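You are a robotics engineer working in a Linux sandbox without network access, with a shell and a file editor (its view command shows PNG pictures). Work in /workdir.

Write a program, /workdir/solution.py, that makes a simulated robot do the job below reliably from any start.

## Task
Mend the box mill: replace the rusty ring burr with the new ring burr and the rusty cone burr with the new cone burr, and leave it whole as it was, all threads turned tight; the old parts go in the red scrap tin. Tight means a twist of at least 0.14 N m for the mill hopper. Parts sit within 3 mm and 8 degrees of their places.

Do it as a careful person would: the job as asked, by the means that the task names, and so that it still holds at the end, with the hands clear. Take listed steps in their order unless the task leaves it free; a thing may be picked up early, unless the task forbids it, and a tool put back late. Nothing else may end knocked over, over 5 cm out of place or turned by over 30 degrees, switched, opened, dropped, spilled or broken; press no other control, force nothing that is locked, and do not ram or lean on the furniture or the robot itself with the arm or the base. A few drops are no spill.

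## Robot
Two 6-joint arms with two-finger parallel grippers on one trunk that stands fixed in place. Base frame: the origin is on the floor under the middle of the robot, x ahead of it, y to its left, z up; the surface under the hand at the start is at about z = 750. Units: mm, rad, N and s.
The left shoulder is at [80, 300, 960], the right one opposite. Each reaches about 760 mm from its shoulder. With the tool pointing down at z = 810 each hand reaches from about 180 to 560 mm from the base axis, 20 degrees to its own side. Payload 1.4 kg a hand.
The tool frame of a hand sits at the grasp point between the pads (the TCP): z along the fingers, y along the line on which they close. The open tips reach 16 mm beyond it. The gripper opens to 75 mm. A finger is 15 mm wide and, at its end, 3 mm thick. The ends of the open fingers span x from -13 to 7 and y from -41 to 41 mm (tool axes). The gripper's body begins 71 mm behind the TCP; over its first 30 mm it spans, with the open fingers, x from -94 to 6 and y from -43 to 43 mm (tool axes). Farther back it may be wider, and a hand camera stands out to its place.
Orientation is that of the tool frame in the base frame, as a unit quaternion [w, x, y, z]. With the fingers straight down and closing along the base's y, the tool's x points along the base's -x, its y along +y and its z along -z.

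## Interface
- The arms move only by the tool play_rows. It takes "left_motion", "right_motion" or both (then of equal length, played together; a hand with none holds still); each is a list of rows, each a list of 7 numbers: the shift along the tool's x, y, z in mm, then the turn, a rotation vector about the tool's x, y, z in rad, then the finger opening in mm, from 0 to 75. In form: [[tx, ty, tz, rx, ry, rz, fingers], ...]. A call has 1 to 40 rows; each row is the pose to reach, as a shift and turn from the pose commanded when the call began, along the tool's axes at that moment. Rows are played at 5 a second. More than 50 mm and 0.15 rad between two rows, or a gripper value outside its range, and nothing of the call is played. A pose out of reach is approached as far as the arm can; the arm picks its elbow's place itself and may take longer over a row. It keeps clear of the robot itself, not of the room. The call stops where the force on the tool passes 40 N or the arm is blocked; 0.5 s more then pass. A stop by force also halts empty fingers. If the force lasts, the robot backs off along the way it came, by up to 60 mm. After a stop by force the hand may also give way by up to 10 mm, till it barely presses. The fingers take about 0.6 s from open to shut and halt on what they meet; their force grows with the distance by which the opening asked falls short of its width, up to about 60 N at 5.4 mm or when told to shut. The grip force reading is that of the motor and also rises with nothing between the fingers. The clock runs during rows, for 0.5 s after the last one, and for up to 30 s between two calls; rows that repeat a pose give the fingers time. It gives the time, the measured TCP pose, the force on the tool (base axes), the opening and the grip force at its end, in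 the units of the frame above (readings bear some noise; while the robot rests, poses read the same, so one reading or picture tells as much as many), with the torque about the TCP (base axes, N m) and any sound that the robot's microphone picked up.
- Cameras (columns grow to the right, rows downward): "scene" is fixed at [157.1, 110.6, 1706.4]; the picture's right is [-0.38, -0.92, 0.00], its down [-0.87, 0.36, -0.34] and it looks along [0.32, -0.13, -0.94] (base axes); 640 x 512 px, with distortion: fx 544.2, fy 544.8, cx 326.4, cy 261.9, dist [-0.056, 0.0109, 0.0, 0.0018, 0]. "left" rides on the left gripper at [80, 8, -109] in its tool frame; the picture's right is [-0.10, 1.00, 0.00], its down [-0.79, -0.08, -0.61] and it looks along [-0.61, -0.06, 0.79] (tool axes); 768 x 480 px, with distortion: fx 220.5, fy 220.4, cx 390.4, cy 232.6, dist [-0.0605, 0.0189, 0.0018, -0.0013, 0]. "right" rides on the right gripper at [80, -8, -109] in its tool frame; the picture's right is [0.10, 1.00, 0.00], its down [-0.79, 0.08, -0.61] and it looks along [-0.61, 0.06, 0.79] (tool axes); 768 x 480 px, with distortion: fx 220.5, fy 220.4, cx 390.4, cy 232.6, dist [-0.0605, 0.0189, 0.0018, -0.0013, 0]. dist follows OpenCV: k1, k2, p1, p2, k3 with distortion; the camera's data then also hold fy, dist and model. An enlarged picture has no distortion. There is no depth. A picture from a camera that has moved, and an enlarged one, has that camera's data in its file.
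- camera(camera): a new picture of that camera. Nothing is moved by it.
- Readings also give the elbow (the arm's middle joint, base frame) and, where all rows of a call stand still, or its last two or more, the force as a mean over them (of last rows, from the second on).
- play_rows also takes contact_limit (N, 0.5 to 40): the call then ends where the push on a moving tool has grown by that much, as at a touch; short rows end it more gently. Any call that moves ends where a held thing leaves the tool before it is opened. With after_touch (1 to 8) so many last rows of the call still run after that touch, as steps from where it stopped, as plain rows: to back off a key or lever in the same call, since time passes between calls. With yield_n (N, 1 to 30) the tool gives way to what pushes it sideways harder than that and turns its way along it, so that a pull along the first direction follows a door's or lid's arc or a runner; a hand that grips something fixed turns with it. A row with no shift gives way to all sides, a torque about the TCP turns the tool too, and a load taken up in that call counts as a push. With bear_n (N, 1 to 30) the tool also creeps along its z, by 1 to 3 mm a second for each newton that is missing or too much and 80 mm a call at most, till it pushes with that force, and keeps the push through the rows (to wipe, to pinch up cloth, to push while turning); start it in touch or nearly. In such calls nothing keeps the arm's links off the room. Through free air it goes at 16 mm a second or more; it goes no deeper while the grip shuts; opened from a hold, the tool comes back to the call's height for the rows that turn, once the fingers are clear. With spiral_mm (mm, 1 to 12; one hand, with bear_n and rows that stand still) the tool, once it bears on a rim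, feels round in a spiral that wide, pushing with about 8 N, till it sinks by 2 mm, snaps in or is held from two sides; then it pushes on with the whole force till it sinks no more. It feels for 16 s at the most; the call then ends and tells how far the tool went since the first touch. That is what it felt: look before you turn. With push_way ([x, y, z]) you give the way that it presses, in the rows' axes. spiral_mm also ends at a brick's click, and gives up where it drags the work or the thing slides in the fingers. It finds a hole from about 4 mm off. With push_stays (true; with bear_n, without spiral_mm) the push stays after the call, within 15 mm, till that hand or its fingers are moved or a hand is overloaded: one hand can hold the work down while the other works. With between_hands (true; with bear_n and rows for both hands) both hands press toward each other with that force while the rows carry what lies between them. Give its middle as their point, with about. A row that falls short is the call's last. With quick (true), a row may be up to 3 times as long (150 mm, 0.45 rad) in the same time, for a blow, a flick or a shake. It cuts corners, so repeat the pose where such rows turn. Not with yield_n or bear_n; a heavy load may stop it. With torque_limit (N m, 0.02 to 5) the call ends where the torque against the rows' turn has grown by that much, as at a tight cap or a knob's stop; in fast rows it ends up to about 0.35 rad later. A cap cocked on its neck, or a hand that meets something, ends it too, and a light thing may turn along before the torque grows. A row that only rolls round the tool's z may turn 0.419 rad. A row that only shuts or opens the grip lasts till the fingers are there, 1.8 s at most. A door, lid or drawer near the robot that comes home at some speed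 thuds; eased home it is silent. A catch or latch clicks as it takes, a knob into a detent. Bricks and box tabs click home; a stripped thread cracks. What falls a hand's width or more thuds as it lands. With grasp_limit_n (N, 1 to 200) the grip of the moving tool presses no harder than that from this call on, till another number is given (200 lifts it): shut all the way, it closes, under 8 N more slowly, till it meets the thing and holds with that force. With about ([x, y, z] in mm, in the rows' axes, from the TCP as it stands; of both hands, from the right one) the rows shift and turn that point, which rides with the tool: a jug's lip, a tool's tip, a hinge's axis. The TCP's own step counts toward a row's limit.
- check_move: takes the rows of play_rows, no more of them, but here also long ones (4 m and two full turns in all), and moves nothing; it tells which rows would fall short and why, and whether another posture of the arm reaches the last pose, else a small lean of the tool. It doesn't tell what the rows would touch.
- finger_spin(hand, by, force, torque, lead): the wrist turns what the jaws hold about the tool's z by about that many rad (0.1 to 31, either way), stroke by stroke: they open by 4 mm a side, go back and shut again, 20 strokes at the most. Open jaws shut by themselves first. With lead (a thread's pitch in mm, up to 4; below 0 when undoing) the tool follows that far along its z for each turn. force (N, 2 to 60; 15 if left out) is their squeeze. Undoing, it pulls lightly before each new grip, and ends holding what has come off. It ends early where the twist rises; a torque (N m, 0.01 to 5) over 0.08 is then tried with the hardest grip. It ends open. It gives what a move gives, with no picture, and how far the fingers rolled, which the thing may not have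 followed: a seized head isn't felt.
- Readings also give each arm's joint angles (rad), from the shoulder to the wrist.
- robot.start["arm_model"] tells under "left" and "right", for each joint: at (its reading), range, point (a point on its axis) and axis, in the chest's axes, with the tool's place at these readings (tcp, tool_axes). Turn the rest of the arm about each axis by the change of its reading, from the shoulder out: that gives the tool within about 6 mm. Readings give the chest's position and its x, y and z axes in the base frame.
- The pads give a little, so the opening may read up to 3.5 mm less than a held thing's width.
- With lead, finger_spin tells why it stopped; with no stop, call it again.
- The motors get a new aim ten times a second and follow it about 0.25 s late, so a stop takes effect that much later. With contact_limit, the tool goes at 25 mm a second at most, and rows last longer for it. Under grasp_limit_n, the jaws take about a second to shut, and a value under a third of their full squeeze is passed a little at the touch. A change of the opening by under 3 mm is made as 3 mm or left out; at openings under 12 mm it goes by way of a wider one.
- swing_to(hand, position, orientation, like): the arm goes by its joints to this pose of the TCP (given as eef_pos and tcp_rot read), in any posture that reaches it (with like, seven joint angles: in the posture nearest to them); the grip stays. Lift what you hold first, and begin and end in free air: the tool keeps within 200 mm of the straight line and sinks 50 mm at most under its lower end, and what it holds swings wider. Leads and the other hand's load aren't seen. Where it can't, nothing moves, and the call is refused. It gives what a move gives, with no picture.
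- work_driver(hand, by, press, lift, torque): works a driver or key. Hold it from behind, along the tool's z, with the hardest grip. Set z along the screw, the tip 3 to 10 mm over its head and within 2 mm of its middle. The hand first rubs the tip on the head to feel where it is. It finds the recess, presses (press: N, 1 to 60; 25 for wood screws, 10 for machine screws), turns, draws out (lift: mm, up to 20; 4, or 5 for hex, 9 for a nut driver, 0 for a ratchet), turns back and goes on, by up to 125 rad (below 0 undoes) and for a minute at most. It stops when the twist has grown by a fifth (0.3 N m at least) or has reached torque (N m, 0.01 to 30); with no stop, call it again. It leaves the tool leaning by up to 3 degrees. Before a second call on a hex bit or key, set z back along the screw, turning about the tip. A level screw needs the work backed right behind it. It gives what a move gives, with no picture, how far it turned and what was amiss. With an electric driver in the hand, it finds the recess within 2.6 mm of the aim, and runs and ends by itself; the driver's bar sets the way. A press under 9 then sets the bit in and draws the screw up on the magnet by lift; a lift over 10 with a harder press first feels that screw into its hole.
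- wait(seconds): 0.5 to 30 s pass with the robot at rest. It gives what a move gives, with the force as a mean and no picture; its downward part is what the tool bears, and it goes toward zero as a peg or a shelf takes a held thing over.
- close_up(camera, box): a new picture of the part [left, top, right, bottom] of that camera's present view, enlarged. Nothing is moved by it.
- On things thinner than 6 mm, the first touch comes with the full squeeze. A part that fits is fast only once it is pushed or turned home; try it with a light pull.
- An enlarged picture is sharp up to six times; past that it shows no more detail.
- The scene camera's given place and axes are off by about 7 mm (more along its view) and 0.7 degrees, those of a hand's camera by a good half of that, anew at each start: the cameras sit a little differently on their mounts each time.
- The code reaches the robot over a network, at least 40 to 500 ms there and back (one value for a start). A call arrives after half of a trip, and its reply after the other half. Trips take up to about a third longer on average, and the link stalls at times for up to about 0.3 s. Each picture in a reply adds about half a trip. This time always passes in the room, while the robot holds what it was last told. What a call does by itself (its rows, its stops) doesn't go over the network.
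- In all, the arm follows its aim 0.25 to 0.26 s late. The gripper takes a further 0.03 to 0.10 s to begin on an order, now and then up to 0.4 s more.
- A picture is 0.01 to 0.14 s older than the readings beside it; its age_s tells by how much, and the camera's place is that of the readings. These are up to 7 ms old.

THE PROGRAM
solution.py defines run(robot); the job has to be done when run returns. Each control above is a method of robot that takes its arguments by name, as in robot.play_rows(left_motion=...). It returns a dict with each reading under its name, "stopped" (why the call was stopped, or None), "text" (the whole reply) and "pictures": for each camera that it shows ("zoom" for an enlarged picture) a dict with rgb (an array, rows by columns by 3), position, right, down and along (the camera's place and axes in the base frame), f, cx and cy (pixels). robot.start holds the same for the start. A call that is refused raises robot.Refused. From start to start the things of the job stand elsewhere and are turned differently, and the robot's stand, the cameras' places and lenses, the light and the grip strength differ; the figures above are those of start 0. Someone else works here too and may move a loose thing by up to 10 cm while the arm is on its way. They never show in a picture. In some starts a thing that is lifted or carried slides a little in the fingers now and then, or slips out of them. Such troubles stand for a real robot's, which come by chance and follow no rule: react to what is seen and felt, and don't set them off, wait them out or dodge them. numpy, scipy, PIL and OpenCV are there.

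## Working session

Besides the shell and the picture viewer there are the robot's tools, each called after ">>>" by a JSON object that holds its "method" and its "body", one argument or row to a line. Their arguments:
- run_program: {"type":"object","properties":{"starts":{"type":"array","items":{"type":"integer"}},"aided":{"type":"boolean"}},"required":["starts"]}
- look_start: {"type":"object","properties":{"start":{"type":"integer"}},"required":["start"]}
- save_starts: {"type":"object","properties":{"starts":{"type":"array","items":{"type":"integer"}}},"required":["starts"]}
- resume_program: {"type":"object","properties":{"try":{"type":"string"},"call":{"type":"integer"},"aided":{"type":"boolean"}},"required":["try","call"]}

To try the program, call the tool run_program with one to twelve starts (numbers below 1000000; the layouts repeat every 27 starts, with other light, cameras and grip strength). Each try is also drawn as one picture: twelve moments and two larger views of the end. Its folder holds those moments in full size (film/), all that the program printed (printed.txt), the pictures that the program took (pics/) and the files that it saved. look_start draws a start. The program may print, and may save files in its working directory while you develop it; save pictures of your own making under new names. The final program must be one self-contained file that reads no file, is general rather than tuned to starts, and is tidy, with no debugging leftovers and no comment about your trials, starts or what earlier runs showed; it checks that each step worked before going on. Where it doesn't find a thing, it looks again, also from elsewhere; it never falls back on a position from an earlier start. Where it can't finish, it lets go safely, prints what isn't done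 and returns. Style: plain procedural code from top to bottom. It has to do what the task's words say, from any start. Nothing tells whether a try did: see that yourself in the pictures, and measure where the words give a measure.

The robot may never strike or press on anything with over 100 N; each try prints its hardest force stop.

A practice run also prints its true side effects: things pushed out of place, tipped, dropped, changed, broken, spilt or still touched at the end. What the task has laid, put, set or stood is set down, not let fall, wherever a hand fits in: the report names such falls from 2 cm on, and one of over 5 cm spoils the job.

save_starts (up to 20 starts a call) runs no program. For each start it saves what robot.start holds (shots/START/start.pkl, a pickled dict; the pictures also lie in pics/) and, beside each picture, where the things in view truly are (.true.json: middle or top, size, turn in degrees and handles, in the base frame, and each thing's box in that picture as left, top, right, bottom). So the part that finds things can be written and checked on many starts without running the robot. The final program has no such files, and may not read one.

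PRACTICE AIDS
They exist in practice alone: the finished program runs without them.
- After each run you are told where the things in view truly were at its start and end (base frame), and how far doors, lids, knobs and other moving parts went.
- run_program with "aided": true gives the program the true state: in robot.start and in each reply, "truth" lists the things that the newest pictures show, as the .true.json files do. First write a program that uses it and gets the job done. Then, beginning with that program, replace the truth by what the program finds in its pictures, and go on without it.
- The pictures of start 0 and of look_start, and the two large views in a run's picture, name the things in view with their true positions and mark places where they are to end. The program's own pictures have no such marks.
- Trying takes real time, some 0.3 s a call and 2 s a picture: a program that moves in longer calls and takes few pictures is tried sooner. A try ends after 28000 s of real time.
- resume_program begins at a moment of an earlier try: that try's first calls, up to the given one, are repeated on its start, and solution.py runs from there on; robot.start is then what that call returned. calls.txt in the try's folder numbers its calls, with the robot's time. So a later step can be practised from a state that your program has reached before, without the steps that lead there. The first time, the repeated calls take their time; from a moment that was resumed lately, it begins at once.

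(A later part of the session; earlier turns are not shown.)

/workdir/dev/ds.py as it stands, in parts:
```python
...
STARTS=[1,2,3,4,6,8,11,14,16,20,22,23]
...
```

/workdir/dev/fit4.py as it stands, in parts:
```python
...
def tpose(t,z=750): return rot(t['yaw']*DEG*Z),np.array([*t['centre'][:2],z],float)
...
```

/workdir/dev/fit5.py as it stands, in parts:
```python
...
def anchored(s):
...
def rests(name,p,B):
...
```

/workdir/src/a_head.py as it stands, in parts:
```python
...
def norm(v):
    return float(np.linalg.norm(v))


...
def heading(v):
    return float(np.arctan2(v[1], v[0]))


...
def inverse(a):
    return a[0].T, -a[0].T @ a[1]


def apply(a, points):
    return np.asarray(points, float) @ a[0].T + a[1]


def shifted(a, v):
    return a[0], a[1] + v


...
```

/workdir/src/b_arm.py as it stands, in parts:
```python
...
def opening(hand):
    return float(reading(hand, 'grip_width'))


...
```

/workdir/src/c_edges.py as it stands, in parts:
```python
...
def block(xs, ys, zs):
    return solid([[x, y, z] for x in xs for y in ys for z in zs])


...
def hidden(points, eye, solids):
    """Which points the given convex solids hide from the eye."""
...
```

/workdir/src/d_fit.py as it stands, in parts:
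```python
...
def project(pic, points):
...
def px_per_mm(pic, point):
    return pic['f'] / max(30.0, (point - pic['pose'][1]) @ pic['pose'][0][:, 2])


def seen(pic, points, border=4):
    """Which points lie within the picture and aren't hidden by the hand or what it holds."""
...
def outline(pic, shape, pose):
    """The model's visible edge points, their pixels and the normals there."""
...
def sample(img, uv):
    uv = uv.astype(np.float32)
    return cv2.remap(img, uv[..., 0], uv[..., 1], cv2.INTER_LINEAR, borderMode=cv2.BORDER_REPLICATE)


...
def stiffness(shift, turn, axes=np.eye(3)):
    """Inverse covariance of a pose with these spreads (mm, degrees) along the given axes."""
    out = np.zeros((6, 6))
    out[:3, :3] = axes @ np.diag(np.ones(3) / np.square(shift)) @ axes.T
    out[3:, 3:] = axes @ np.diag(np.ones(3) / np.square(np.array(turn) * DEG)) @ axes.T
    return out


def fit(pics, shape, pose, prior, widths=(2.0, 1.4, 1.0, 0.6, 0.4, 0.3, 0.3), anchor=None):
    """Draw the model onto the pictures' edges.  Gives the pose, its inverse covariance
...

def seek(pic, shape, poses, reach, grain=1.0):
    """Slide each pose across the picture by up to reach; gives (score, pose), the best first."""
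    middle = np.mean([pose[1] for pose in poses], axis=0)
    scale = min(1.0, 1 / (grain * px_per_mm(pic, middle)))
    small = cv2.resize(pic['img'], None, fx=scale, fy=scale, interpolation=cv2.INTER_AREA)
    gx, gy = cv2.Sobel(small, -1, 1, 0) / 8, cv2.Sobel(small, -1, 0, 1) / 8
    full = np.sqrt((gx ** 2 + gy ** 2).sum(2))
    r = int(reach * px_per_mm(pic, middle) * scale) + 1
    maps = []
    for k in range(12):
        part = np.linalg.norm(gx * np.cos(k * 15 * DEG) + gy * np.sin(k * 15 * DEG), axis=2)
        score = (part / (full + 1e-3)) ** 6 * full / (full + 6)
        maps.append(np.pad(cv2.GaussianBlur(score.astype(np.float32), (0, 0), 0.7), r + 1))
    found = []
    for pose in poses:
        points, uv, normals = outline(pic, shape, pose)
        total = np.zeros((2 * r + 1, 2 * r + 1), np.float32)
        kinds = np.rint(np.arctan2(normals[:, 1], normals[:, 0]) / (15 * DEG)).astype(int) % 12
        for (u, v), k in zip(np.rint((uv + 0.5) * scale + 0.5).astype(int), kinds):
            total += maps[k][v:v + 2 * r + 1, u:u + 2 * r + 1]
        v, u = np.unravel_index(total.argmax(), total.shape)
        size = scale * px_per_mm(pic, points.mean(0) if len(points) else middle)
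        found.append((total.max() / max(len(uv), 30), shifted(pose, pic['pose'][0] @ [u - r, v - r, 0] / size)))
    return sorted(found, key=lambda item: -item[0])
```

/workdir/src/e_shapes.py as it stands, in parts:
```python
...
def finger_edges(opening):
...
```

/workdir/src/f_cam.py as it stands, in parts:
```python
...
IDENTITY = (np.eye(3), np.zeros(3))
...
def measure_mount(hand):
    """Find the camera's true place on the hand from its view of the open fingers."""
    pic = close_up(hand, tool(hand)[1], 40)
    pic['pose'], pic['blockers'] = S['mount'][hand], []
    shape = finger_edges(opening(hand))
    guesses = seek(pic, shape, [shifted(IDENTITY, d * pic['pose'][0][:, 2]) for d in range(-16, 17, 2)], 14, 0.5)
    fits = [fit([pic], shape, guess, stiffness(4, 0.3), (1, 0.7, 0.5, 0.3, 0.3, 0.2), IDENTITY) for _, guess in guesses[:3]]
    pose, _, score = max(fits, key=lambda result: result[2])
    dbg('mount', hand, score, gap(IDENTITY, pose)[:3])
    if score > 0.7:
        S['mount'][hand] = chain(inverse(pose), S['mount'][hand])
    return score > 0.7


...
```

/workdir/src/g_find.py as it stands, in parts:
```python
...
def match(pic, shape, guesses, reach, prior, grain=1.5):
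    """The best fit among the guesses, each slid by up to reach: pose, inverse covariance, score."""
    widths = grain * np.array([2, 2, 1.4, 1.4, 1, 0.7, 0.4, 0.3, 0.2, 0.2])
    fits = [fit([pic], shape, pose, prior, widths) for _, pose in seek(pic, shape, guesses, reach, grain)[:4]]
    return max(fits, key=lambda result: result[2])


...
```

View /workdir/v.png

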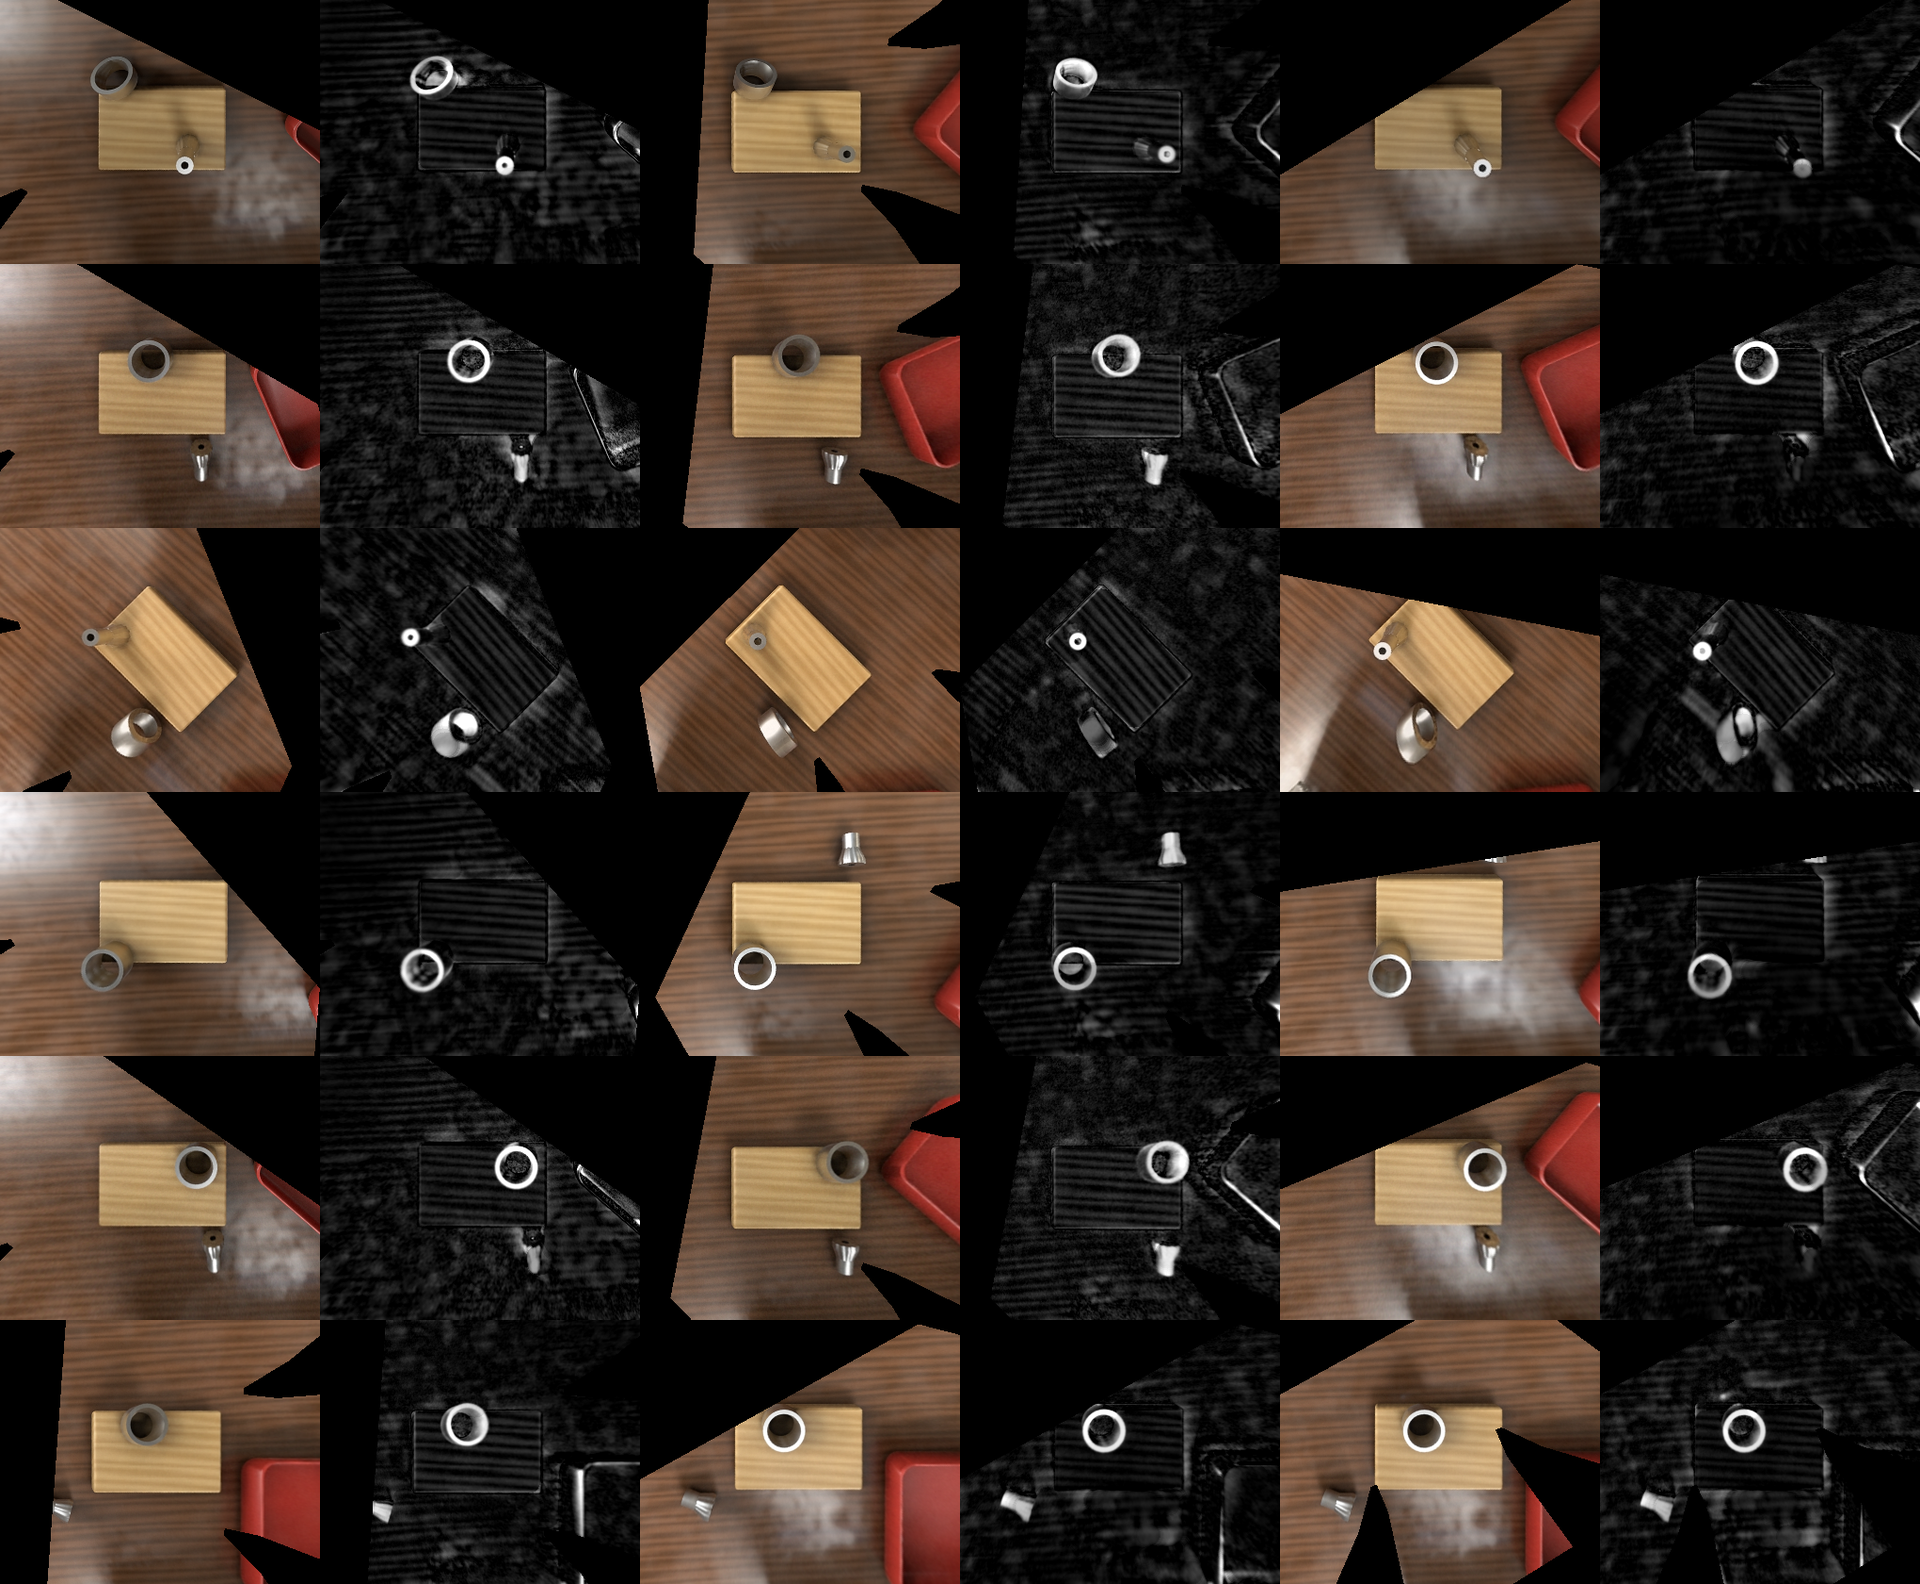

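```bash
cd /workdir; python - <<'E'
s=open('src/d_fit.py').read()
s=s[:s.index("def seek(")]+'''def edge_maps(img, scale, border):
    """For twelve directions, how much each pixel of the shrunken picture looks like such an edge."""
    small = cv2.resize(img, None, fx=scale, fy=scale, interpolation=cv2.INTER_AREA)
    gx, gy = cv2.Sobel(small, -1, 1, 0) / 8, cv2.Sobel(small, -1, 0, 1) / 8
    full = np.sqrt((gx ** 2 + gy ** 2).sum(2))
    maps = []
    for k in range(12):
        part = np.linalg.norm(gx * np.cos(k * 15 * DEG) + gy * np.sin(k * 15 * DEG), axis=2)
        score = (part / (full + 1e-3)) ** 6 * full / (full + 6)
        maps.append(np.pad(cv2.GaussianBlur(score.astype(np.float32), (0, 0), 0.7), border))
    return maps


def seek(pics, shape, poses, reach, grain=1.0, plane=np.eye(3)):
    """Slide each pose by up to reach along the plane's first two axes; gives (score, pose), the best first."""
    middle = np.mean([pose[1] for pose in poses], axis=0)
    steps = np.linspace(-reach, reach, 2 * int(reach / grain) + 3)
    shifts = np.dstack(np.meshgrid(steps, steps)).reshape(-1, 2) @ plane[:, :2].T
    votes, counts = np.zeros((len(poses), len(shifts))), np.zeros(len(poses))
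    for pic in pics:
        scale = min(1.0, 1 / (grain * px_per_mm(pic, middle)))
        r = int(1.5 * reach * px_per_mm(pic, middle) * scale) + 2
        maps = edge_maps(pic['img'], scale, r + 1)
        for i, pose in enumerate(poses):
            points, uv, normals = outline(pic, shape, pose)
            if len(points) < 5:
                continue
            total = np.zeros((2 * r + 1, 2 * r + 1), np.float32)
            kinds = np.rint(np.arctan2(normals[:, 1], normals[:, 0]) / (15 * DEG)).astype(int) % 12
            for (u, v), k in zip(np.rint((uv + 0.5) * scale + 0.5).astype(int), kinds):
                total += maps[k][v:v + 2 * r + 1, u:u + 2 * r + 1]
            moved = (project(pic, points.mean(0) + shifts) - project(pic, points.mean(0))) * scale
            votes[i] += sample(total, moved[None] + r)[0] * (abs(moved).max(1) <= r)
            counts[i] += len(points)
    scores = votes.max(1) / counts.clip(min=max(30, 0.5 * counts.max()))
    return [(scores[i], shifted(poses[i], shifts[votes[i].argmax()])) for i in np.argsort(-scores)]
'''
open('src/d_fit.py','w').write(s)
s=open('src/f_cam.py').read()
s=s.replace("seek(pic, shape, [shifted(IDENTITY, d * pic['pose'][0][:, 2]) for d in range(-16, 17, 2)], 14, 0.5)","seek([pic], shape, [shifted(IDENTITY, d * axes[:, 2]) for d in range(-16, 17, 2)], 14, 0.5, axes)").replace("    shape = finger_edges(opening(hand))\n","    shape, axes = finger_edges(opening(hand)), pic['pose'][0]\n")
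open('src/f_cam.py','w').write(s)
s=open('src/g_find.py').read()
s=s.replace("seek(pic, shape, guesses, reach, grain)","seek([pic], shape, guesses, reach, grain)")
open('src/g_find.py','w').write(s)
E
cd dev; cat > fit6.py <<'E'
from fit5 import *
import pickle
def pin(pose,shift,turn,spin=1e-3): return stiffness(shift,[turn,turn,spin],pose[0])
def greys(V,centre,T):
    G=np.dstack([*np.mgrid[-200:200:2,-200:200:2],np.zeros((200,200))])+centre*[1,1,0]+775*Z;tot=0;cnt=0
    for pic in V:
        rgb=cv2.GaussianBlur(pic['rgb'].astype(np.float32),(0,0),1.2)+8;w=(rgb[...,0]-rgb[...,2])/rgb.sum(2)
        uv=project(pic,G.reshape(-1,3)).reshape(200,200,2);ok=seen(pic,G.reshape(-1,3)).reshape(200,200)
        if 'red scrap tin' in T: ok&=~hidden(apply(inverse(tpose(T['red scrap tin'])),G.reshape(-1,3)),apply(inverse(tpose(T['red scrap tin'])),pic['pose'][1]),[block((-82,82),(-67,67),(-40,32))]).reshape(200,200)
        bh=(cv2.morphologyEx(sample(w,uv),cv2.MORPH_BLACKHAT,np.ones((13,13)))-.05).clip(0,.1)*10*ok
        tot=tot+cv2.GaussianBlur(bh,(0,0),6);cnt=cnt+cv2.GaussianBlur(ok*1.,(0,0),6)
    sc=tot/(cnt+.5);out=[]
    for _ in range(5):
        p=G[np.unravel_index(sc.argmax(),sc.shape)];out.append((sc.max(),p));sc[np.linalg.norm(G-p,axis=2)<35]=0
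    return out
if __name__=='__main__':
  ims=[]
  for s in STARTS:
    T,B,P=anchored(s);V=[p for p in P if p['i']<11];C=greys(V,B[1],T)
    tc={n:np.array(T[f'new {n} burr']['centre'],float) for n in('ring','cone')}
    print(s,' '.join('%.2f%s'%(a,''.join('(%s %d)'%(n,norm((p-tc[n])[:2])) for n in tc if norm((p-tc[n])[:2])<30)) for a,p in C))
    for a,p in C[:3]:
      for name in tc:
        t0=time.time();sh=PARTS[name]['edges'];mid=lambda p:apply(p,PARTS[name]['height']/2*Z)
        f=seek(V,sh,rests(name,p,B),22,1.0)
        r=sorted([fit(V,sh,q,stiffness(3,8)+pin(q,1e3,1e3),(1.4,1.4,1,1,.6,.4,.3)) for _,q in f[:4]],key=lambda x:-x[2])
        print('   ',name,'TRUE' if norm((p-tc[name])[:2])<30 else '    ','seek',' '.join('%.2f'%x[0] for x in f[:4]),' fit',' '.join('%.2f(d%.1f t%d y%d)'%(x[2],norm(mid(x[0])-tc[name]),np.arccos(x[0][0][2,2])/DEG,heading(x[0][0][:,2])/DEG) for x in r),'%.1fs'%(time.time()-t0))
E
python fit6.py
```

```text
1 0.20(ring 6) 0.19(cone 5) 0.16 0.10 0.08(ring 29)
    ring TRUE seek 0.61 0.34 0.28 0.28  fit 0.86(d0.5 t1 y-161) 0.38(d5.8 t22 y122) 0.33(d7.6 t35 y150) 0.28(d8.9 t39 y28) 1.0s
    cone      seek 0.20  fit 0.24(d136.3 t2 y72) 0.7s
    ring      seek 0.25 0.24 0.19 0.18  fit 0.24(d142.9 t97 y93) 0.16(d126.1 t87 y3) 0.15(d123.6 t88 y179) 0.14(d142.6 t81 y-88) 0.8s
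    cone TRUE seek 0.51 0.29 0.21 0.20  fit 0.78(d0.6 t0 y80) 0.31(d16.0 t2 y44) 0.24(d30.8 t101 y136) 0.19(d23.5 t103 y-177) 0.7s
    ring      seek 0.19 0.14 0.13 0.13  fit 0.27(d181.7 t6 y-15) 0.19(d184.0 t91 y178) 0.17(d161.5 t90 y-158) 0.17(d160.1 t98 y17) 1.2s
    cone      seek 0.17 0.15 0.15 0.15  fit 0.25(d301.8 t97 y-59) 0.24(d292.3 t87 y-83) 0.23(d291.6 t94 y75) 0.23(d272.9 t100 y57) 1.1s
2 0.31(ring 11) 0.16(cone 17) 0.12(ring 25) 0.12 0.10
    ring TRUE seek 0.45 0.39 0.37 0.37  fit 0.78(d0.6 t33 y-179) 0.78(d0.7 t33 y-179) 0.33(d8.5 t8 y175) 0.32(d10.0 t3 y-149) 1.1s
    cone      seek 0.32 0.31 0.30 0.30  fit 0.34(d113.9 t97 y-143) 0.33(d113.1 t99 y-167) 0.31(d112.9 t99 y178) 0.26(d111.8 t93 y101) 0.9s
    ring      seek 0.21 0.19 0.18 0.18  fit 0.26(d124.1 t42 y91) 0.24(d113.0 t40 y0) 0.23(d116.9 t40 y19) 0.22(d113.6 t40 y-12) 0.7s
    cone TRUE seek 0.46  fit 0.76(d0.6 t1 y97) 0.6s
    ring TRUE seek 0.38 0.35 0.31 0.30  fit 0.78(d0.6 t33 y-179) 0.78(d0.6 t33 y-179) 0.27(d10.8 t11 y-179) 0.19(d9.5 t0 y47) 0.6s
    cone      seek 0.32 0.29 0.29 0.28  fit 0.36(d114.3 t99 y-174) 0.33(d114.0 t98 y-143) 0.33(d111.6 t82 y83) 0.29(d114.4 t100 y-160) 0.6s
3 0.20(ring 6) 0.17(cone 6) 0.13 0.11 0.09
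    ring TRUE seek 0.58 0.35 0.30 0.28  fit 0.84(d0.8 t1 y-158) 0.36(d6.7 t24 y120) 0.33(d6.6 t34 y146) 0.29(d8.4 t35 y2) 0.9s
    cone      seek 0.19  fit 0.27(d102.4 t2 y-121) 0.7s
    ring      seek 0.16 0.15 0.15 0.15  fit 0.16(d101.8 t42 y-167) 0.15(d101.8 t41 y-122) 0.15(d98.5 t37 y147) 0.15(d101.1 t44 y-151) 0.9s
    cone TRUE seek 0.51  fit 0.73(d0.9 t0 y139) 0.5s
    ring      seek 0.20 0.15 0.15 0.14  fit 0.24(d187.7 t3 y-145) 0.21(d159.3 t87 y177) 0.20(d159.0 t90 y22) 0.20(d158.9 t90 y-161) 1.3s
    cone      seek 0.15 0.15 0.14 0.14  fit 0.23(d265.7 t95 y20) 0.22(d252.0 t105 y35) 0.20(d236.8 t5 y169) 0.20(d245.9 t93 y61) 1.3s
4 0.34(ring 6) 0.18(cone 17) 0.08 0.05 0.04
    ring TRUE seek 0.34 0.31 0.26 0.26  fit 0.64(d0.5 t40 y-44) 0.64(d0.5 t39 y-44) 0.29(d21.4 t100 y126) 0.28(d6.7 t3 y26) 1.4s
    cone      seek 0.26 0.25 0.25 0.24  fit 0.38(d116.4 t3 y18) 0.36(d109.0 t91 y41) 0.34(d113.3 t99 y-156) 0.32(d110.8 t100 y27) 1.2s
    ring      seek 0.19 0.19 0.18 0.18  fit 0.26(d105.7 t98 y64) 0.24(d114.7 t92 y121) 0.24(d116.5 t89 y-60) 0.22(d118.1 t41 y-59) 1.2s
    cone TRUE seek 0.44 0.30 0.22 0.22  fit 0.71(d1.6 t2 y72) 0.69(d2.5 t3 y77) 0.41(d41.4 t114 y43) 0.26(d37.5 t89 y100) 1.0s
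    ring      seek 0.22 0.17 0.17 0.17  fit 0.28(d168.8 t4 y49) 0.24(d172.4 t82 y-35) 0.23(d151.3 t91 y135) 0.23(d176.9 t82 y-57) 1.3s
    cone      seek 0.20 0.19 0.19 0.18  fit 0.29(d282.1 t96 y144) 0.28(d281.7 t98 y117) 0.27(d264.1 t92 y-17) 0.25(d282.2 t98 y59) 1.3s
6 0.25(ring 13) 0.16(ring 24) 0.13(ring 27) 0.12(cone 7) 0.12
    ring TRUE seek 0.53 0.43 0.42 0.41  fit 0.85(d0.6 t1 y-149) 0.44(d5.2 t25 y-146) 0.42(d6.4 t26 y-129) 0.39(d7.5 t1 y-82) 1.1s
    cone      seek 0.33 0.30 0.29 0.29  fit 0.33(d123.7 t98 y-72) 0.32(d122.5 t105 y-166) 0.28(d126.0 t87 y119) 0.27(d126.6 t103 y-91) 0.8s
    ring TRUE seek 0.45 0.40 0.37 0.36  fit 0.85(d0.6 t1 y-150) 0.41(d9.1 t27 y168) 0.39(d8.2 t26 y149) 0.29(d12.4 t6 y-107) 1.0s
    cone      seek 0.29 0.28 0.27 0.27  fit 0.35(d131.7 t99 y-136) 0.35(d126.6 t89 y100) 0.33(d127.6 t93 y119) 0.27(d125.1 t88 y86) 0.8s
    ring TRUE seek 0.37  fit 0.29(d4.4 t1 y-98) 0.5s
    cone      seek 0.21  fit 0.25(d124.9 t4 y0) 0.5s
8 0.49(ring 3) 0.18(cone 12) 0.10 0.09 0.06
    ring TRUE seek 0.36 0.35 0.35 0.32  fit 0.77(d1.1 t90 y-50) 0.77(d1.1 t90 y-50) 0.50(d1.3 t92 y132) 0.47(d1.8 t90 y122) 1.2s
    cone      seek 0.27 0.25 0.25 0.24  fit 0.39(d122.4 t95 y-157) 0.39(d115.0 t101 y90) 0.35(d115.1 t100 y-138) 0.33(d106.6 t99 y136) 1.1s
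    ring      seek 0.23 0.22 0.20 0.20  fit 0.25(d99.4 t40 y-41) 0.24(d93.4 t42 y-55) 0.24(d97.7 t43 y-157) 0.22(d98.6 t40 y-175) 0.9s
    cone TRUE seek 0.50  fit 0.77(d0.8 t1 y28) 0.7s
    ring      seek 0.32 0.30 0.30 0.27  fit 0.77(d1.1 t90 y-50) 0.77(d1.1 t90 y-50) 0.42(d2.7 t91 y126) 0.26(d8.4 t4 y-172) 1.2s
    cone      seek 0.27 0.23 0.21 0.20  fit 0.42(d94.4 t113 y134) 0.33(d94.7 t8 y147) 0.32(d103.1 t92 y37) 0.25(d99.5 t81 y117) 1.2s
11 0.29(ring 6) 0.15(cone 9) 0.14 0.10 0.07
    ring TRUE seek 0.55 0.34 0.33 0.33  fit 0.75(d0.4 t39 y-90) 0.75(d0.4 t39 y-90) 0.44(d1.4 t37 y-84) 0.29(d7.8 t83 y-73) 0.8s
    cone      seek 0.33 0.33 0.31 0.29  fit 0.32(d172.9 t99 y179) 0.28(d170.4 t96 y-159) 0.27(d172.5 t97 y105) 0.21(d179.4 t106 y121) 0.7s
    ring      seek 0.22 0.21 0.21 0.21  fit 0.31(d160.5 t89 y-80) 0.29(d148.8 t41 y87) 0.29(d157.8 t85 y100) 0.26(d147.1 t93 y158) 1.2s
    cone TRUE seek 0.38 0.26 0.26 0.25  fit 0.63(d0.5 t96 y2) 0.57(d1.0 t95 y5) 0.42(d15.5 t104 y-80) 0.36(d21.8 t106 y-88) 1.1s
    ring      seek 0.20 0.14 0.14 0.14  fit 0.25(d271.8 t2 y8) 0.20(d279.3 t87 y22) 0.20(d277.9 t84 y0) 0.19(d264.9 t88 y-162) 1.3s
    cone      seek 0.16 0.15 0.15 0.15  fit 0.30(d144.5 t99 y63) 0.26(d145.2 t101 y-56) 0.26(d135.6 t95 y19) 0.23(d144.2 t99 y76) 1.5s
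14 0.31(cone 6) 0.22(ring 6) 0.17 0.14 0.13(ring 29)
    ring      seek 0.28 0.28 0.27 0.24  fit 0.30(d168.0 t95 y-99) 0.29(d167.9 t81 y80) 0.27(d170.9 t92 y-76) 0.22(d169.1 t88 y100) 0.5s
    cone TRUE seek 0.42 0.33 0.31 0.31  fit 0.73(d0.9 t96 y177) 0.51(d14.9 t106 y-92) 0.46(d5.9 t87 y0) 0.45(d0.8 t98 y-172) 0.5s
    ring TRUE seek 0.59 0.42 0.35 0.29  fit 0.84(d0.4 t1 y174) 0.60(d2.2 t2 y137) 0.33(d8.7 t33 y-121) 0.31(d4.4 t85 y2) 0.8s
    cone      seek 0.30 0.28 0.27 0.27  fit 0.38(d177.7 t92 y-99) 0.34(d176.2 t96 y95) 0.25(d180.6 t88 y-137) 0.23(d176.3 t96 y123) 0.8s
    ring      seek 0.22 0.15 0.15 0.15  fit 0.29(d221.4 t5 y-26) 0.18(d201.7 t87 y-161) 0.18(d198.5 t91 y-2) 0.17(d200.0 t87 y179) 1.2s
    cone      seek 0.17 0.16 0.15 0.15  fit 0.36(d306.9 t101 y56) 0.25(d297.8 t91 y43) 0.23(d265.5 t0 y37) 0.19(d302.4 t89 y87) 1.2s
16 0.30(cone 2) 0.27(ring 15) 0.21(ring 23) 0.14(ring 24) 0.11
    ring      seek 0.24 0.24 0.23 0.23  fit 0.22(d71.9 t87 y81) 0.20(d71.3 t88 y-99) 0.16(d51.5 t93 y0) 0.14(d44.9 t87 y18) 0.6s
    cone TRUE seek 0.41 0.27 0.26 0.24  fit 0.64(d0.3 t95 y-179) 0.29(d2.1 t96 y-15) 0.28(d5.2 t92 y0) 0.23(d11.9 t90 y77) 0.6s
    ring TRUE seek 0.51 0.43 0.40 0.38  fit 0.70(d0.3 t1 y-132) 0.70(d0.3 t1 y-132) 0.41(d8.2 t27 y-146) 0.33(d6.7 t33 y-175) 0.9s
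    cone      seek 0.35 0.31 0.29 0.29  fit 0.33(d77.5 t99 y-95) 0.33(d74.9 t88 y120) 0.33(d76.8 t95 y-179) 0.31(d73.9 t102 y-81) 0.7s
    ring TRUE seek 0.45 0.40 0.39 0.37  fit 0.70(d0.3 t1 y-132) 0.70(d0.3 t1 y-132) 0.37(d4.6 t31 y-141) 0.28(d3.8 t32 y-123) 0.8s
    cone      seek 0.32 0.29 0.28 0.27  fit 0.37(d69.1 t101 y-157) 0.29(d66.7 t98 y-129) 0.26(d70.7 t96 y97) 0.24(d71.5 t102 y82) 0.7s
20 0.27(ring 16) 0.16(ring 20) 0.14 0.12(ring 28) 0.11(cone 7)
    ring TRUE seek 0.50 0.39 0.35 0.31  fit 0.85(d0.3 t1 y-151) 0.39(d8.1 t27 y173) 0.34(d10.2 t28 y122) 0.33(d9.7 t31 y145) 0.8s
    cone      seek 0.21  fit 0.24(d106.8 t1 y16) 0.5s
    ring TRUE seek 0.50 0.41 0.38 0.37  fit 0.85(d0.3 t1 y-150) 0.43(d7.3 t5 y-124) 0.42(d7.3 t24 y-143) 0.40(d8.1 t26 y170) 0.9s
    cone      seek 0.28 0.28 0.27 0.27  fit 0.31(d111.5 t109 y179) 0.30(d96.2 t103 y-97) 0.28(d99.2 t94 y-83) 0.26(d99.1 t101 y122) 0.8s
    ring      seek 0.20 0.14 0.14 0.14  fit 0.23(d238.5 t2 y96) 0.20(d216.2 t87 y-4) 0.19(d212.6 t90 y-160) 0.19(d209.6 t94 y18) 1.3s
    cone      seek 0.15 0.14 0.14 0.14  fit 0.27(d139.9 t98 y3) 0.22(d108.7 t1 y61) 0.22(d124.3 t99 y58) 0.19(d124.9 t95 y84) 1.3s
22 0.31(ring 7) 0.16(cone 13) 0.16 0.09 0.07(ring 28)
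    ring TRUE seek 0.33 0.32 0.31 0.28  fit 0.66(d0.7 t90 y-89) 0.66(d0.7 t90 y-89) 0.50(d1.4 t89 y90) 0.49(d1.7 t90 y86) 1.0s
    cone      seek 0.35 0.29 0.23 0.23  fit 0.43(d78.6 t102 y90) 0.32(d76.2 t101 y89) 0.28(d80.7 t101 y-178) 0.22(d74.3 t80 y-90) 0.9s
    ring      seek 0.21 0.19 0.18 0.16  fit 0.25(d91.9 t40 y-10) 0.22(d75.0 t41 y22) 0.21(d88.3 t40 y-18) 0.17(d78.4 t42 y51) 0.9s
    cone TRUE seek 0.48  fit 0.72(d1.0 t2 y100) 0.6s
    ring      seek 0.20 0.16 0.16 0.16  fit 0.31(d269.6 t10 y-34) 0.24(d267.9 t89 y-163) 0.21(d278.4 t95 y-77) 0.20(d278.1 t76 y105) 1.3s
    cone      seek 0.17 0.16 0.16 0.16  fit 0.31(d229.7 t100 y58) 0.28(d227.1 t87 y86) 0.26(d231.7 t88 y-78) 0.26(d231.2 t96 y-65) 1.3s
23 0.29(cone 8) 0.23(ring 9) 0.18 0.16(ring 26) 0.11
    ring      seek 0.24 0.23 0.22 0.21  fit 0.25(d132.6 t88 y-25) 0.24(d130.6 t83 y-42) 0.23(d131.9 t95 y138) 0.21(d135.4 t93 y157) 0.9s
    cone TRUE seek 0.34 0.33 0.29 0.28  fit 0.67(d0.7 t94 y-106) 0.67(d0.7 t94 y-106) 0.48(d6.3 t90 y70) 0.43(d4.4 t97 y77) 0.9s
    ring TRUE seek 0.57 0.45 0.44 0.43  fit 0.83(d0.2 t1 y-157) 0.83(d0.3 t1 y-162) 0.42(d6.8 t37 y-152) 0.40(d7.2 t27 y-173) 0.8s
    cone      seek 0.31 0.31 0.31 0.30  fit 0.30(d126.2 t107 y-142) 0.29(d131.4 t93 y-60) 0.25(d129.1 t95 y178) 0.22(d128.7 t93 y158) 0.7s
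    ring      seek 0.21 0.15 0.14 0.14  fit 0.25(d254.4 t3 y124) 0.21(d265.5 t81 y6) 0.19(d224.0 t85 y-161) 0.19(d223.0 t84 y-179) 1.2s
    cone      seek 0.17 0.16 0.16 0.16  fit 0.28(d239.9 t98 y-57) 0.25(d210.5 t101 y60) 0.25(d243.7 t89 y79) 0.18(d195.2 t2 y96) 1.1s
```

```bash
cd /workdir; ls runs/017_start0; for r in 016 017 019; do echo == $r; cut -c1-230 runs/${r}_start0/out.txt | tail -32; done
```

```text
calls.txt
film
film.png
held013.png
held018.png
log.pkl
mill017.png
mill021.png
mill082.png
out.txt
pics
printed.txt
solution.py
== 016
  still [ 1.4   0.    2.7  -1.78 -2.59 -0.27] [  0.     2.93 -14.77   9.25  -1.8    0.  ] [ 1.5 -0.5  0.8]
  still [ 1.4   0.    2.7  -1.78 -2.59 -0.27] [  0.     2.93 -14.77   9.25  -1.8    0.  ] [1.5 0.7 1.2]
move [ 1.1  -0.2   3.   -1.78 -1.59 -0.27] [  0.     0.81 -12.72  10.31  -1.8    0.  ] [0.9 0.4 1.1]
  wait [ 1.   -0.2   3.   -1.78 -1.59 -0.27] [  0.     0.81 -12.72  10.31  -1.8    0.  ] [ 0.9 -0.7  0.4]
  wait [ 1.   -0.2   3.   -1.78 -1.59 -0.27] [  0.     0.81 -12.72  10.31  -1.8    0.  ] [ 1.6 -0.1  0.4]
  wait [ 1.   -0.2   3.   -1.78 -1.59 -0.27] [  0.     0.81 -12.72  10.31  -1.8    0.  ] [ 1.4 -0.1  0.6]
  still [ 1.   -0.2   3.   -1.78 -1.59 -0.27] [  0.     0.81 -12.72  10.31  -1.8    0.  ] [ 0.9  1.  -0.2]
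  still [ 1.   -0.2   3.   -1.78 -1.59 -0.27] [  0.     0.81 -12.72  10.31  -1.8    0.  ] [ 0.1 -0.1  1.6]
  still [ 1.   -0.2   3.   -1.78 -1.59 -0.27] [  0.     0.81 -12.72  10.31  -1.8    0.  ] [1.3 0.1 0.1]
move [ 1.6  -0.1   4.2  -1.78 -7.59 -0.28] [  0.    -2.79 -13.84   9.04  -1.8    0.  ] [1.  0.1 0.8]
  wait [ 1.6  -0.1   4.2  -1.77 -7.59  1.72] [ -2.    -2.79 -13.84   9.04  -1.8    0.  ] [-0.3 -0.1  0.6]
  wait [ 1.5  -0.1   4.2  -1.77 -7.59  1.72] [ -2.    -2.79 -13.84   9.04  -1.8    0.  ] [0.8 0.1 1. ]
  wait [ 1.5  -0.1   4.1  -1.77 -7.59  1.72] [ -2.    -2.79 -13.84   9.04  -1.8    0.  ] [ 0.8 -0.1  1.1]
  still [ 1.5  -0.1   4.1  -1.77 -7.59  1.72] [ -2.    -2.79 -13.84   9.04  -1.8    0.  ] [ 0.3 -0.5  0.2]
  still [ 1.5  -0.1   4.1  -1.77 -7.59  1.72] [ -2.    -2.79 -13.84   9.04  -1.8    0.  ] [1.3 0.  0.3]
  still [ 1.5  -0.1   4.1  -1.77 -7.59  1.72] [ -2.    -2.79 -13.84   9.04  -1.8    0.  ] [-0.1 -0.5  0.6]
down [ 2.    0.5   4.6  -1.76 -9.6   2.72] [ -3.    -3.9  -14.27   8.58  -1.8    0.  ] [-0.1 -0.7  2.6]
down [ 1.1   0.1   4.7  -1.77 -9.59  1.72] [ -2.    -7.31 -10.91   8.63  -1.8    0.  ] [-1.5  0.2 -0.2]
down [ 0.9  -0.3   4.7  -1.78 -7.59 -0.28] [  0.    -6.08 -13.15  11.63  -1.8    0.  ] [-0.9  0.3 -0.5]
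down [ 2.    0.1   4.9  -1.77 -8.59  1.72] [ -2.    -4.19 -13.98   9.58  -1.8    0.  ] [-0.2 -1.1  0.6]
down [ 2.1   0.1   4.8  -1.77 -9.59 -0.28] [  0.    -5.64 -11.42   7.47  -1.8    0.  ] [-0.2  0.5  1.1]
down [  2.2    0.1    5.8   -1.77 -10.59  -0.28] [  0.    -8.44 -13.47  11.32  -1.8    0.  ] [-0.3 -0.2  0. ]
down [  1.8    0.2    5.8   -1.76 -12.59   1.72] [ -2.    -8.58 -13.13   9.12  -1.8    0.  ] [-1.1  0.2  0.3]
down [  2.7    0.2    5.8   -1.76 -12.59   1.72] [ -2.    -9.05 -12.41   8.87  -1.8    0.  ] [-0.6 -0.5  0.1]
down+hold [ 1.4   0.3   4.8  -1.77 -7.59  1.72] [ -2.    -5.87 -11.3    9.58  -1.8    0.  ] [-2.  -0.2 -0.3]
down+hold [  2.5    0.2    5.5   -1.76 -11.59   1.72] [ -2.    -8.01 -12.82   9.24  -1.8    0.  ] [ 0.2 -0.6  0. ]
down+hold [  2.9   -0.3    5.5   -1.77 -11.59  -0.28] [  0.    -7.49 -12.96   8.86  -1.8    0.  ] [ 0.7 -0.5  0.4]
down+hold [ 2.1   0.1   5.1  -1.77 -8.59 -0.28] [  0.    -7.3  -10.72   9.43  -1.8    0.  ] [ 0.5 -0.3  0.9]
down+hold [ 2.8   0.    5.7  -1.77 -9.59 -0.28] [  0.    -7.44 -13.11  10.96  -1.8    0.  ] [1.  0.  0.9]
down+hold [  3.1    0.2    6.    -1.76 -11.59   1.72] [ -2.    -7.91 -14.13  10.45  -1.8    0.  ] [-0.8 -0.1  1.3]
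down+hold [  3.1   -0.2    6.5   -1.77 -11.59  -0.28] [  0.    -8.69 -13.78  10.88  -1.8    0.  ] [-0.3 -0.3  1.7]
down+hold [  2.9    0.     6.4   -1.76 -12.59   1.72] [ -2.   -10.8  -14.06  12.27  -1.8    0.  ] [ 0.3 -0.9  1.1]
== 017
     truth box mill [466.0, 223.0, 826.0] -122.0 0
shut [64] t 700.5 part in mill [-0.55  0.57 89.19] axis [-0.08  0.15  0.  ] F [1.1, -0.4, 1.2] T [0.15, 0.15, 0.0] w 55.7
turn [65] t 704.1 part in mill [-0.3   0.65 89.18] axis [-0.13  0.34  0.  ] F [3.8, -0.1, 1.2] T [0.17, 0.02, 0.12] w 55.7
     truth mill hopper [466.0, 223.0, 861.0] 6.0 0
     truth box mill [466.0, 223.0, 826.0] -122.0 0
turn [66] t 707.1 part in mill [ 0.48  0.7  88.89] axis [ 0.46 -0.14  0.  ] F [-0.3, -0.3, 0.4] T [0.18, -0.81, 0.1] w 55.7
     truth mill hopper [466.0, 223.0, 860.0] -54.0 0
     truth box mill [466.0, 223.0, 826.0] -122.0 0
shut [72] t 716.0 part in mill [-0.07  0.26 88.71] axis [-0.19  0.16  0.  ] F [0.1, -0.1, 0.2] T [-0.07, -0.07, -0.01] w 55.6
   [73] play_rows> stopped in row 11 (left hand): the torque grew by the amount asked; the commanded pose is now the measured one
turn [73] t 720.5 part in mill [ 0.34  0.28 88.49] axis [-0.22  0.32  0.  ] F [0.6, 0.6, -0.4] T [-0.2, 0.17, -0.13] w 55.6
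     truth mill hopper [466.0, 224.0, 860.0] -111.0 0
     truth box mill [466.0, 224.0, 826.0] -122.0 0
wait [74] t 722.1 part in mill [ 0.3   0.29 88.48] axis [-0.16  0.3   0.  ] F [0.0, -0.7, -0.6] T [-0.1, 0.15, -0.05] w 55.6
   [75] play_rows> stopped in row 3 (left hand): the torque grew by the amount asked; the commanded pose is now the measured one
turn [75] t 723.3 part in mill [ 0.41  0.43 88.49] axis [-0.22  0.24  0.  ] F [0.2, -0.2, -0.1] T [-0.03, 0.11, -0.06] w 55.6
     truth mill hopper [466.0, 224.0, 860.0] -112.0 0
     truth box mill [466.0, 224.0, 826.0] -122.0 0
wait [76] t 724.9 part in mill [ 0.4   0.36 88.49] axis [-0.2   0.35  0.  ] F [0.5, 0.3, 1.4] T [-0.04, 0.08, -0.03] w 55.6
   [77] play_rows> stopped in row 7 (left hand): the torque grew by the amount asked; the commanded pose is now the measured one
turn [77] t 727.6 part in mill [ 0.45  0.07 88.5 ] axis [-0.19  0.29  0.  ] F [0.6, 1.2, 0.2] T [-0.11, 0.07, 0.03] w 55.6
     truth mill hopper [466.0, 224.0, 860.0] -118.0 0
     truth box mill [466.0, 224.0, 826.0] -122.0 0
wait [78] t 729.2 part in mill [ 0.34 -0.07 88.5 ] axis [-0.18  0.34  0.  ] F [-0.5, 0.6, 0.3] T [-0.05, 0.1, 0.08] w 55.6
   [79] play_rows> stopped in row 3 (left hand): the torque grew by the amount asked; the commanded pose is now the measured one
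turn [79] t 730.4 part in mill [ 0.44 -0.06 88.5 ] axis [-0.19  0.33  0.  ] F [0.7, -0.1, -0.5] T [0.01, 0.03, 0.04] w 55.6
     truth mill hopper [466.0, 224.0, 860.0] -118.0 0
     truth box mill [466.0, 224.0, 826.0] -122.0 0
mill 0.85 [ 0.43  0.5   0.43  0.09 -0.11 -0.09]
     truth mill hopper [466.0, 224.0, 860.0] -118.0 0
     truth box mill [466.0, 224.0, 826.0] -122.0 0
KEPT e8 at call 82
== 019
KEPT e9 at call 18
press8 [19] t 758.7 part in mill [  0.13  -0.35 141.32] axis [-1.04  0.19  0.  ] F [3.8, -0.4, 6.8] T [0.0, -0.01, -0.01] w 18.2
     truth mill crank [448.0, 194.0, 907.0] -122.0 0
     truth box mill [466.0, 224.0, 826.0] -122.0 0
press14 [20] t 760.9 part in mill [  0.49  -0.41 140.57] axis [-2.11  0.38  0.  ] F [1.3, -0.2, 13.0] T [-0.03, -0.06, -0.02] w 18.2
     truth mill crank [448.0, 194.0, 907.0] -122.0 0
     truth box mill [466.0, 224.0, 826.0] -122.0 0
press20 [21] t 763.1 part in mill [  0.77  -0.78 139.93] axis [-3.23  0.59  0.  ] F [0.0, 0.0, 18.4] T [0.0, 0.01, -0.04] w 18.2
     truth mill crank [448.0, 194.0, 907.0] -122.0 0
     truth box mill [466.0, 224.0, 826.0] -122.0 0
   [22] play_rows> heard: snap
press26 [22] t 765.4 part in mill [  0.59  -0.24 138.63] axis [-3.89  0.76  0.  ] F [-2.2, 0.7, 25.8] T [-0.06, 0.03, 0.04] w 18.2
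     truth mill crank [447.0, 194.0, 906.0] -122.0 0
     truth box mill [466.0, 224.0, 826.0] -122.0 0
press30 [23] t 767.6 part in mill [  0.5   -0.52 136.83] axis [-4.54  1.    0.  ] F [-4.0, 0.5, 27.7] T [-0.07, -0.04, 0.0] w 18.2
     truth mill crank [447.0, 194.0, 906.0] -122.0 0
     truth box mill [466.0, 224.0, 826.0] -122.0 0
up [24] t 768.8 part in mill [  0.64  -0.43 137.25] axis [-4.65  1.02  0.  ] F [-6.5, 2.2, 25.4] T [-0.04, -0.06, 0.02] w 18.2
     truth mill crank [447.0, 194.0, 906.0] -122.0 0
up [25] t 770.0 part in mill [  0.57  -0.53 138.06] axis [-4.71  1.03  0.  ] F [-8.1, 0.8, 24.1] T [-0.09, -0.17, -0.02] w 18.2
     truth mill crank [447.0, 194.0, 906.0] -122.0 0
up [26] t 771.2 part in mill [  0.53  -0.73 138.14] axis [-4.6   1.01  0.  ] F [-7.5, 1.3, 22.3] T [-0.05, -0.19, 0.01] w 18.2
     truth mill crank [447.0, 194.0, 906.0] -122.0 0
up [27] t 772.4 part in mill [  0.57  -0.62 138.22] axis [-4.43  0.98  0.  ] F [-7.8, 1.2, 21.3] T [-0.02, -0.15, 0.02] w 18.2
     truth mill crank [447.0, 194.0, 906.0] -122.0 0
up [28] t 773.6 part in mill [  0.44  -0.9  138.26] axis [-4.03  0.92  0.  ] F [-4.7, 1.3, 21.8] T [-0.04, -0.08, 0.03] w 18.2
     truth mill crank [447.0, 194.0, 906.0] -122.0 0
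up [29] t 774.9 part in mill [  0.54  -0.48 138.46] axis [-4.04  0.9   0.  ] F [-5.9, 1.6, 21.0] T [0.0, -0.02, 0.02] w 18.2
     truth mill crank [447.0, 194.0, 906.0] -122.0 0
down [30] t 775.7 part in mill [ -0.39  -0.8  138.32] axis [-0.15  0.33  0.  ] F [-7.2, 1.2, 17.8] T [-0.06, -0.17, 0.05] w 18.2
     truth mill crank [447.0, 194.0, 906.0] -122.0 0
     truth mill crank [447.0, 194.0, 906.0] -122.0 0
```

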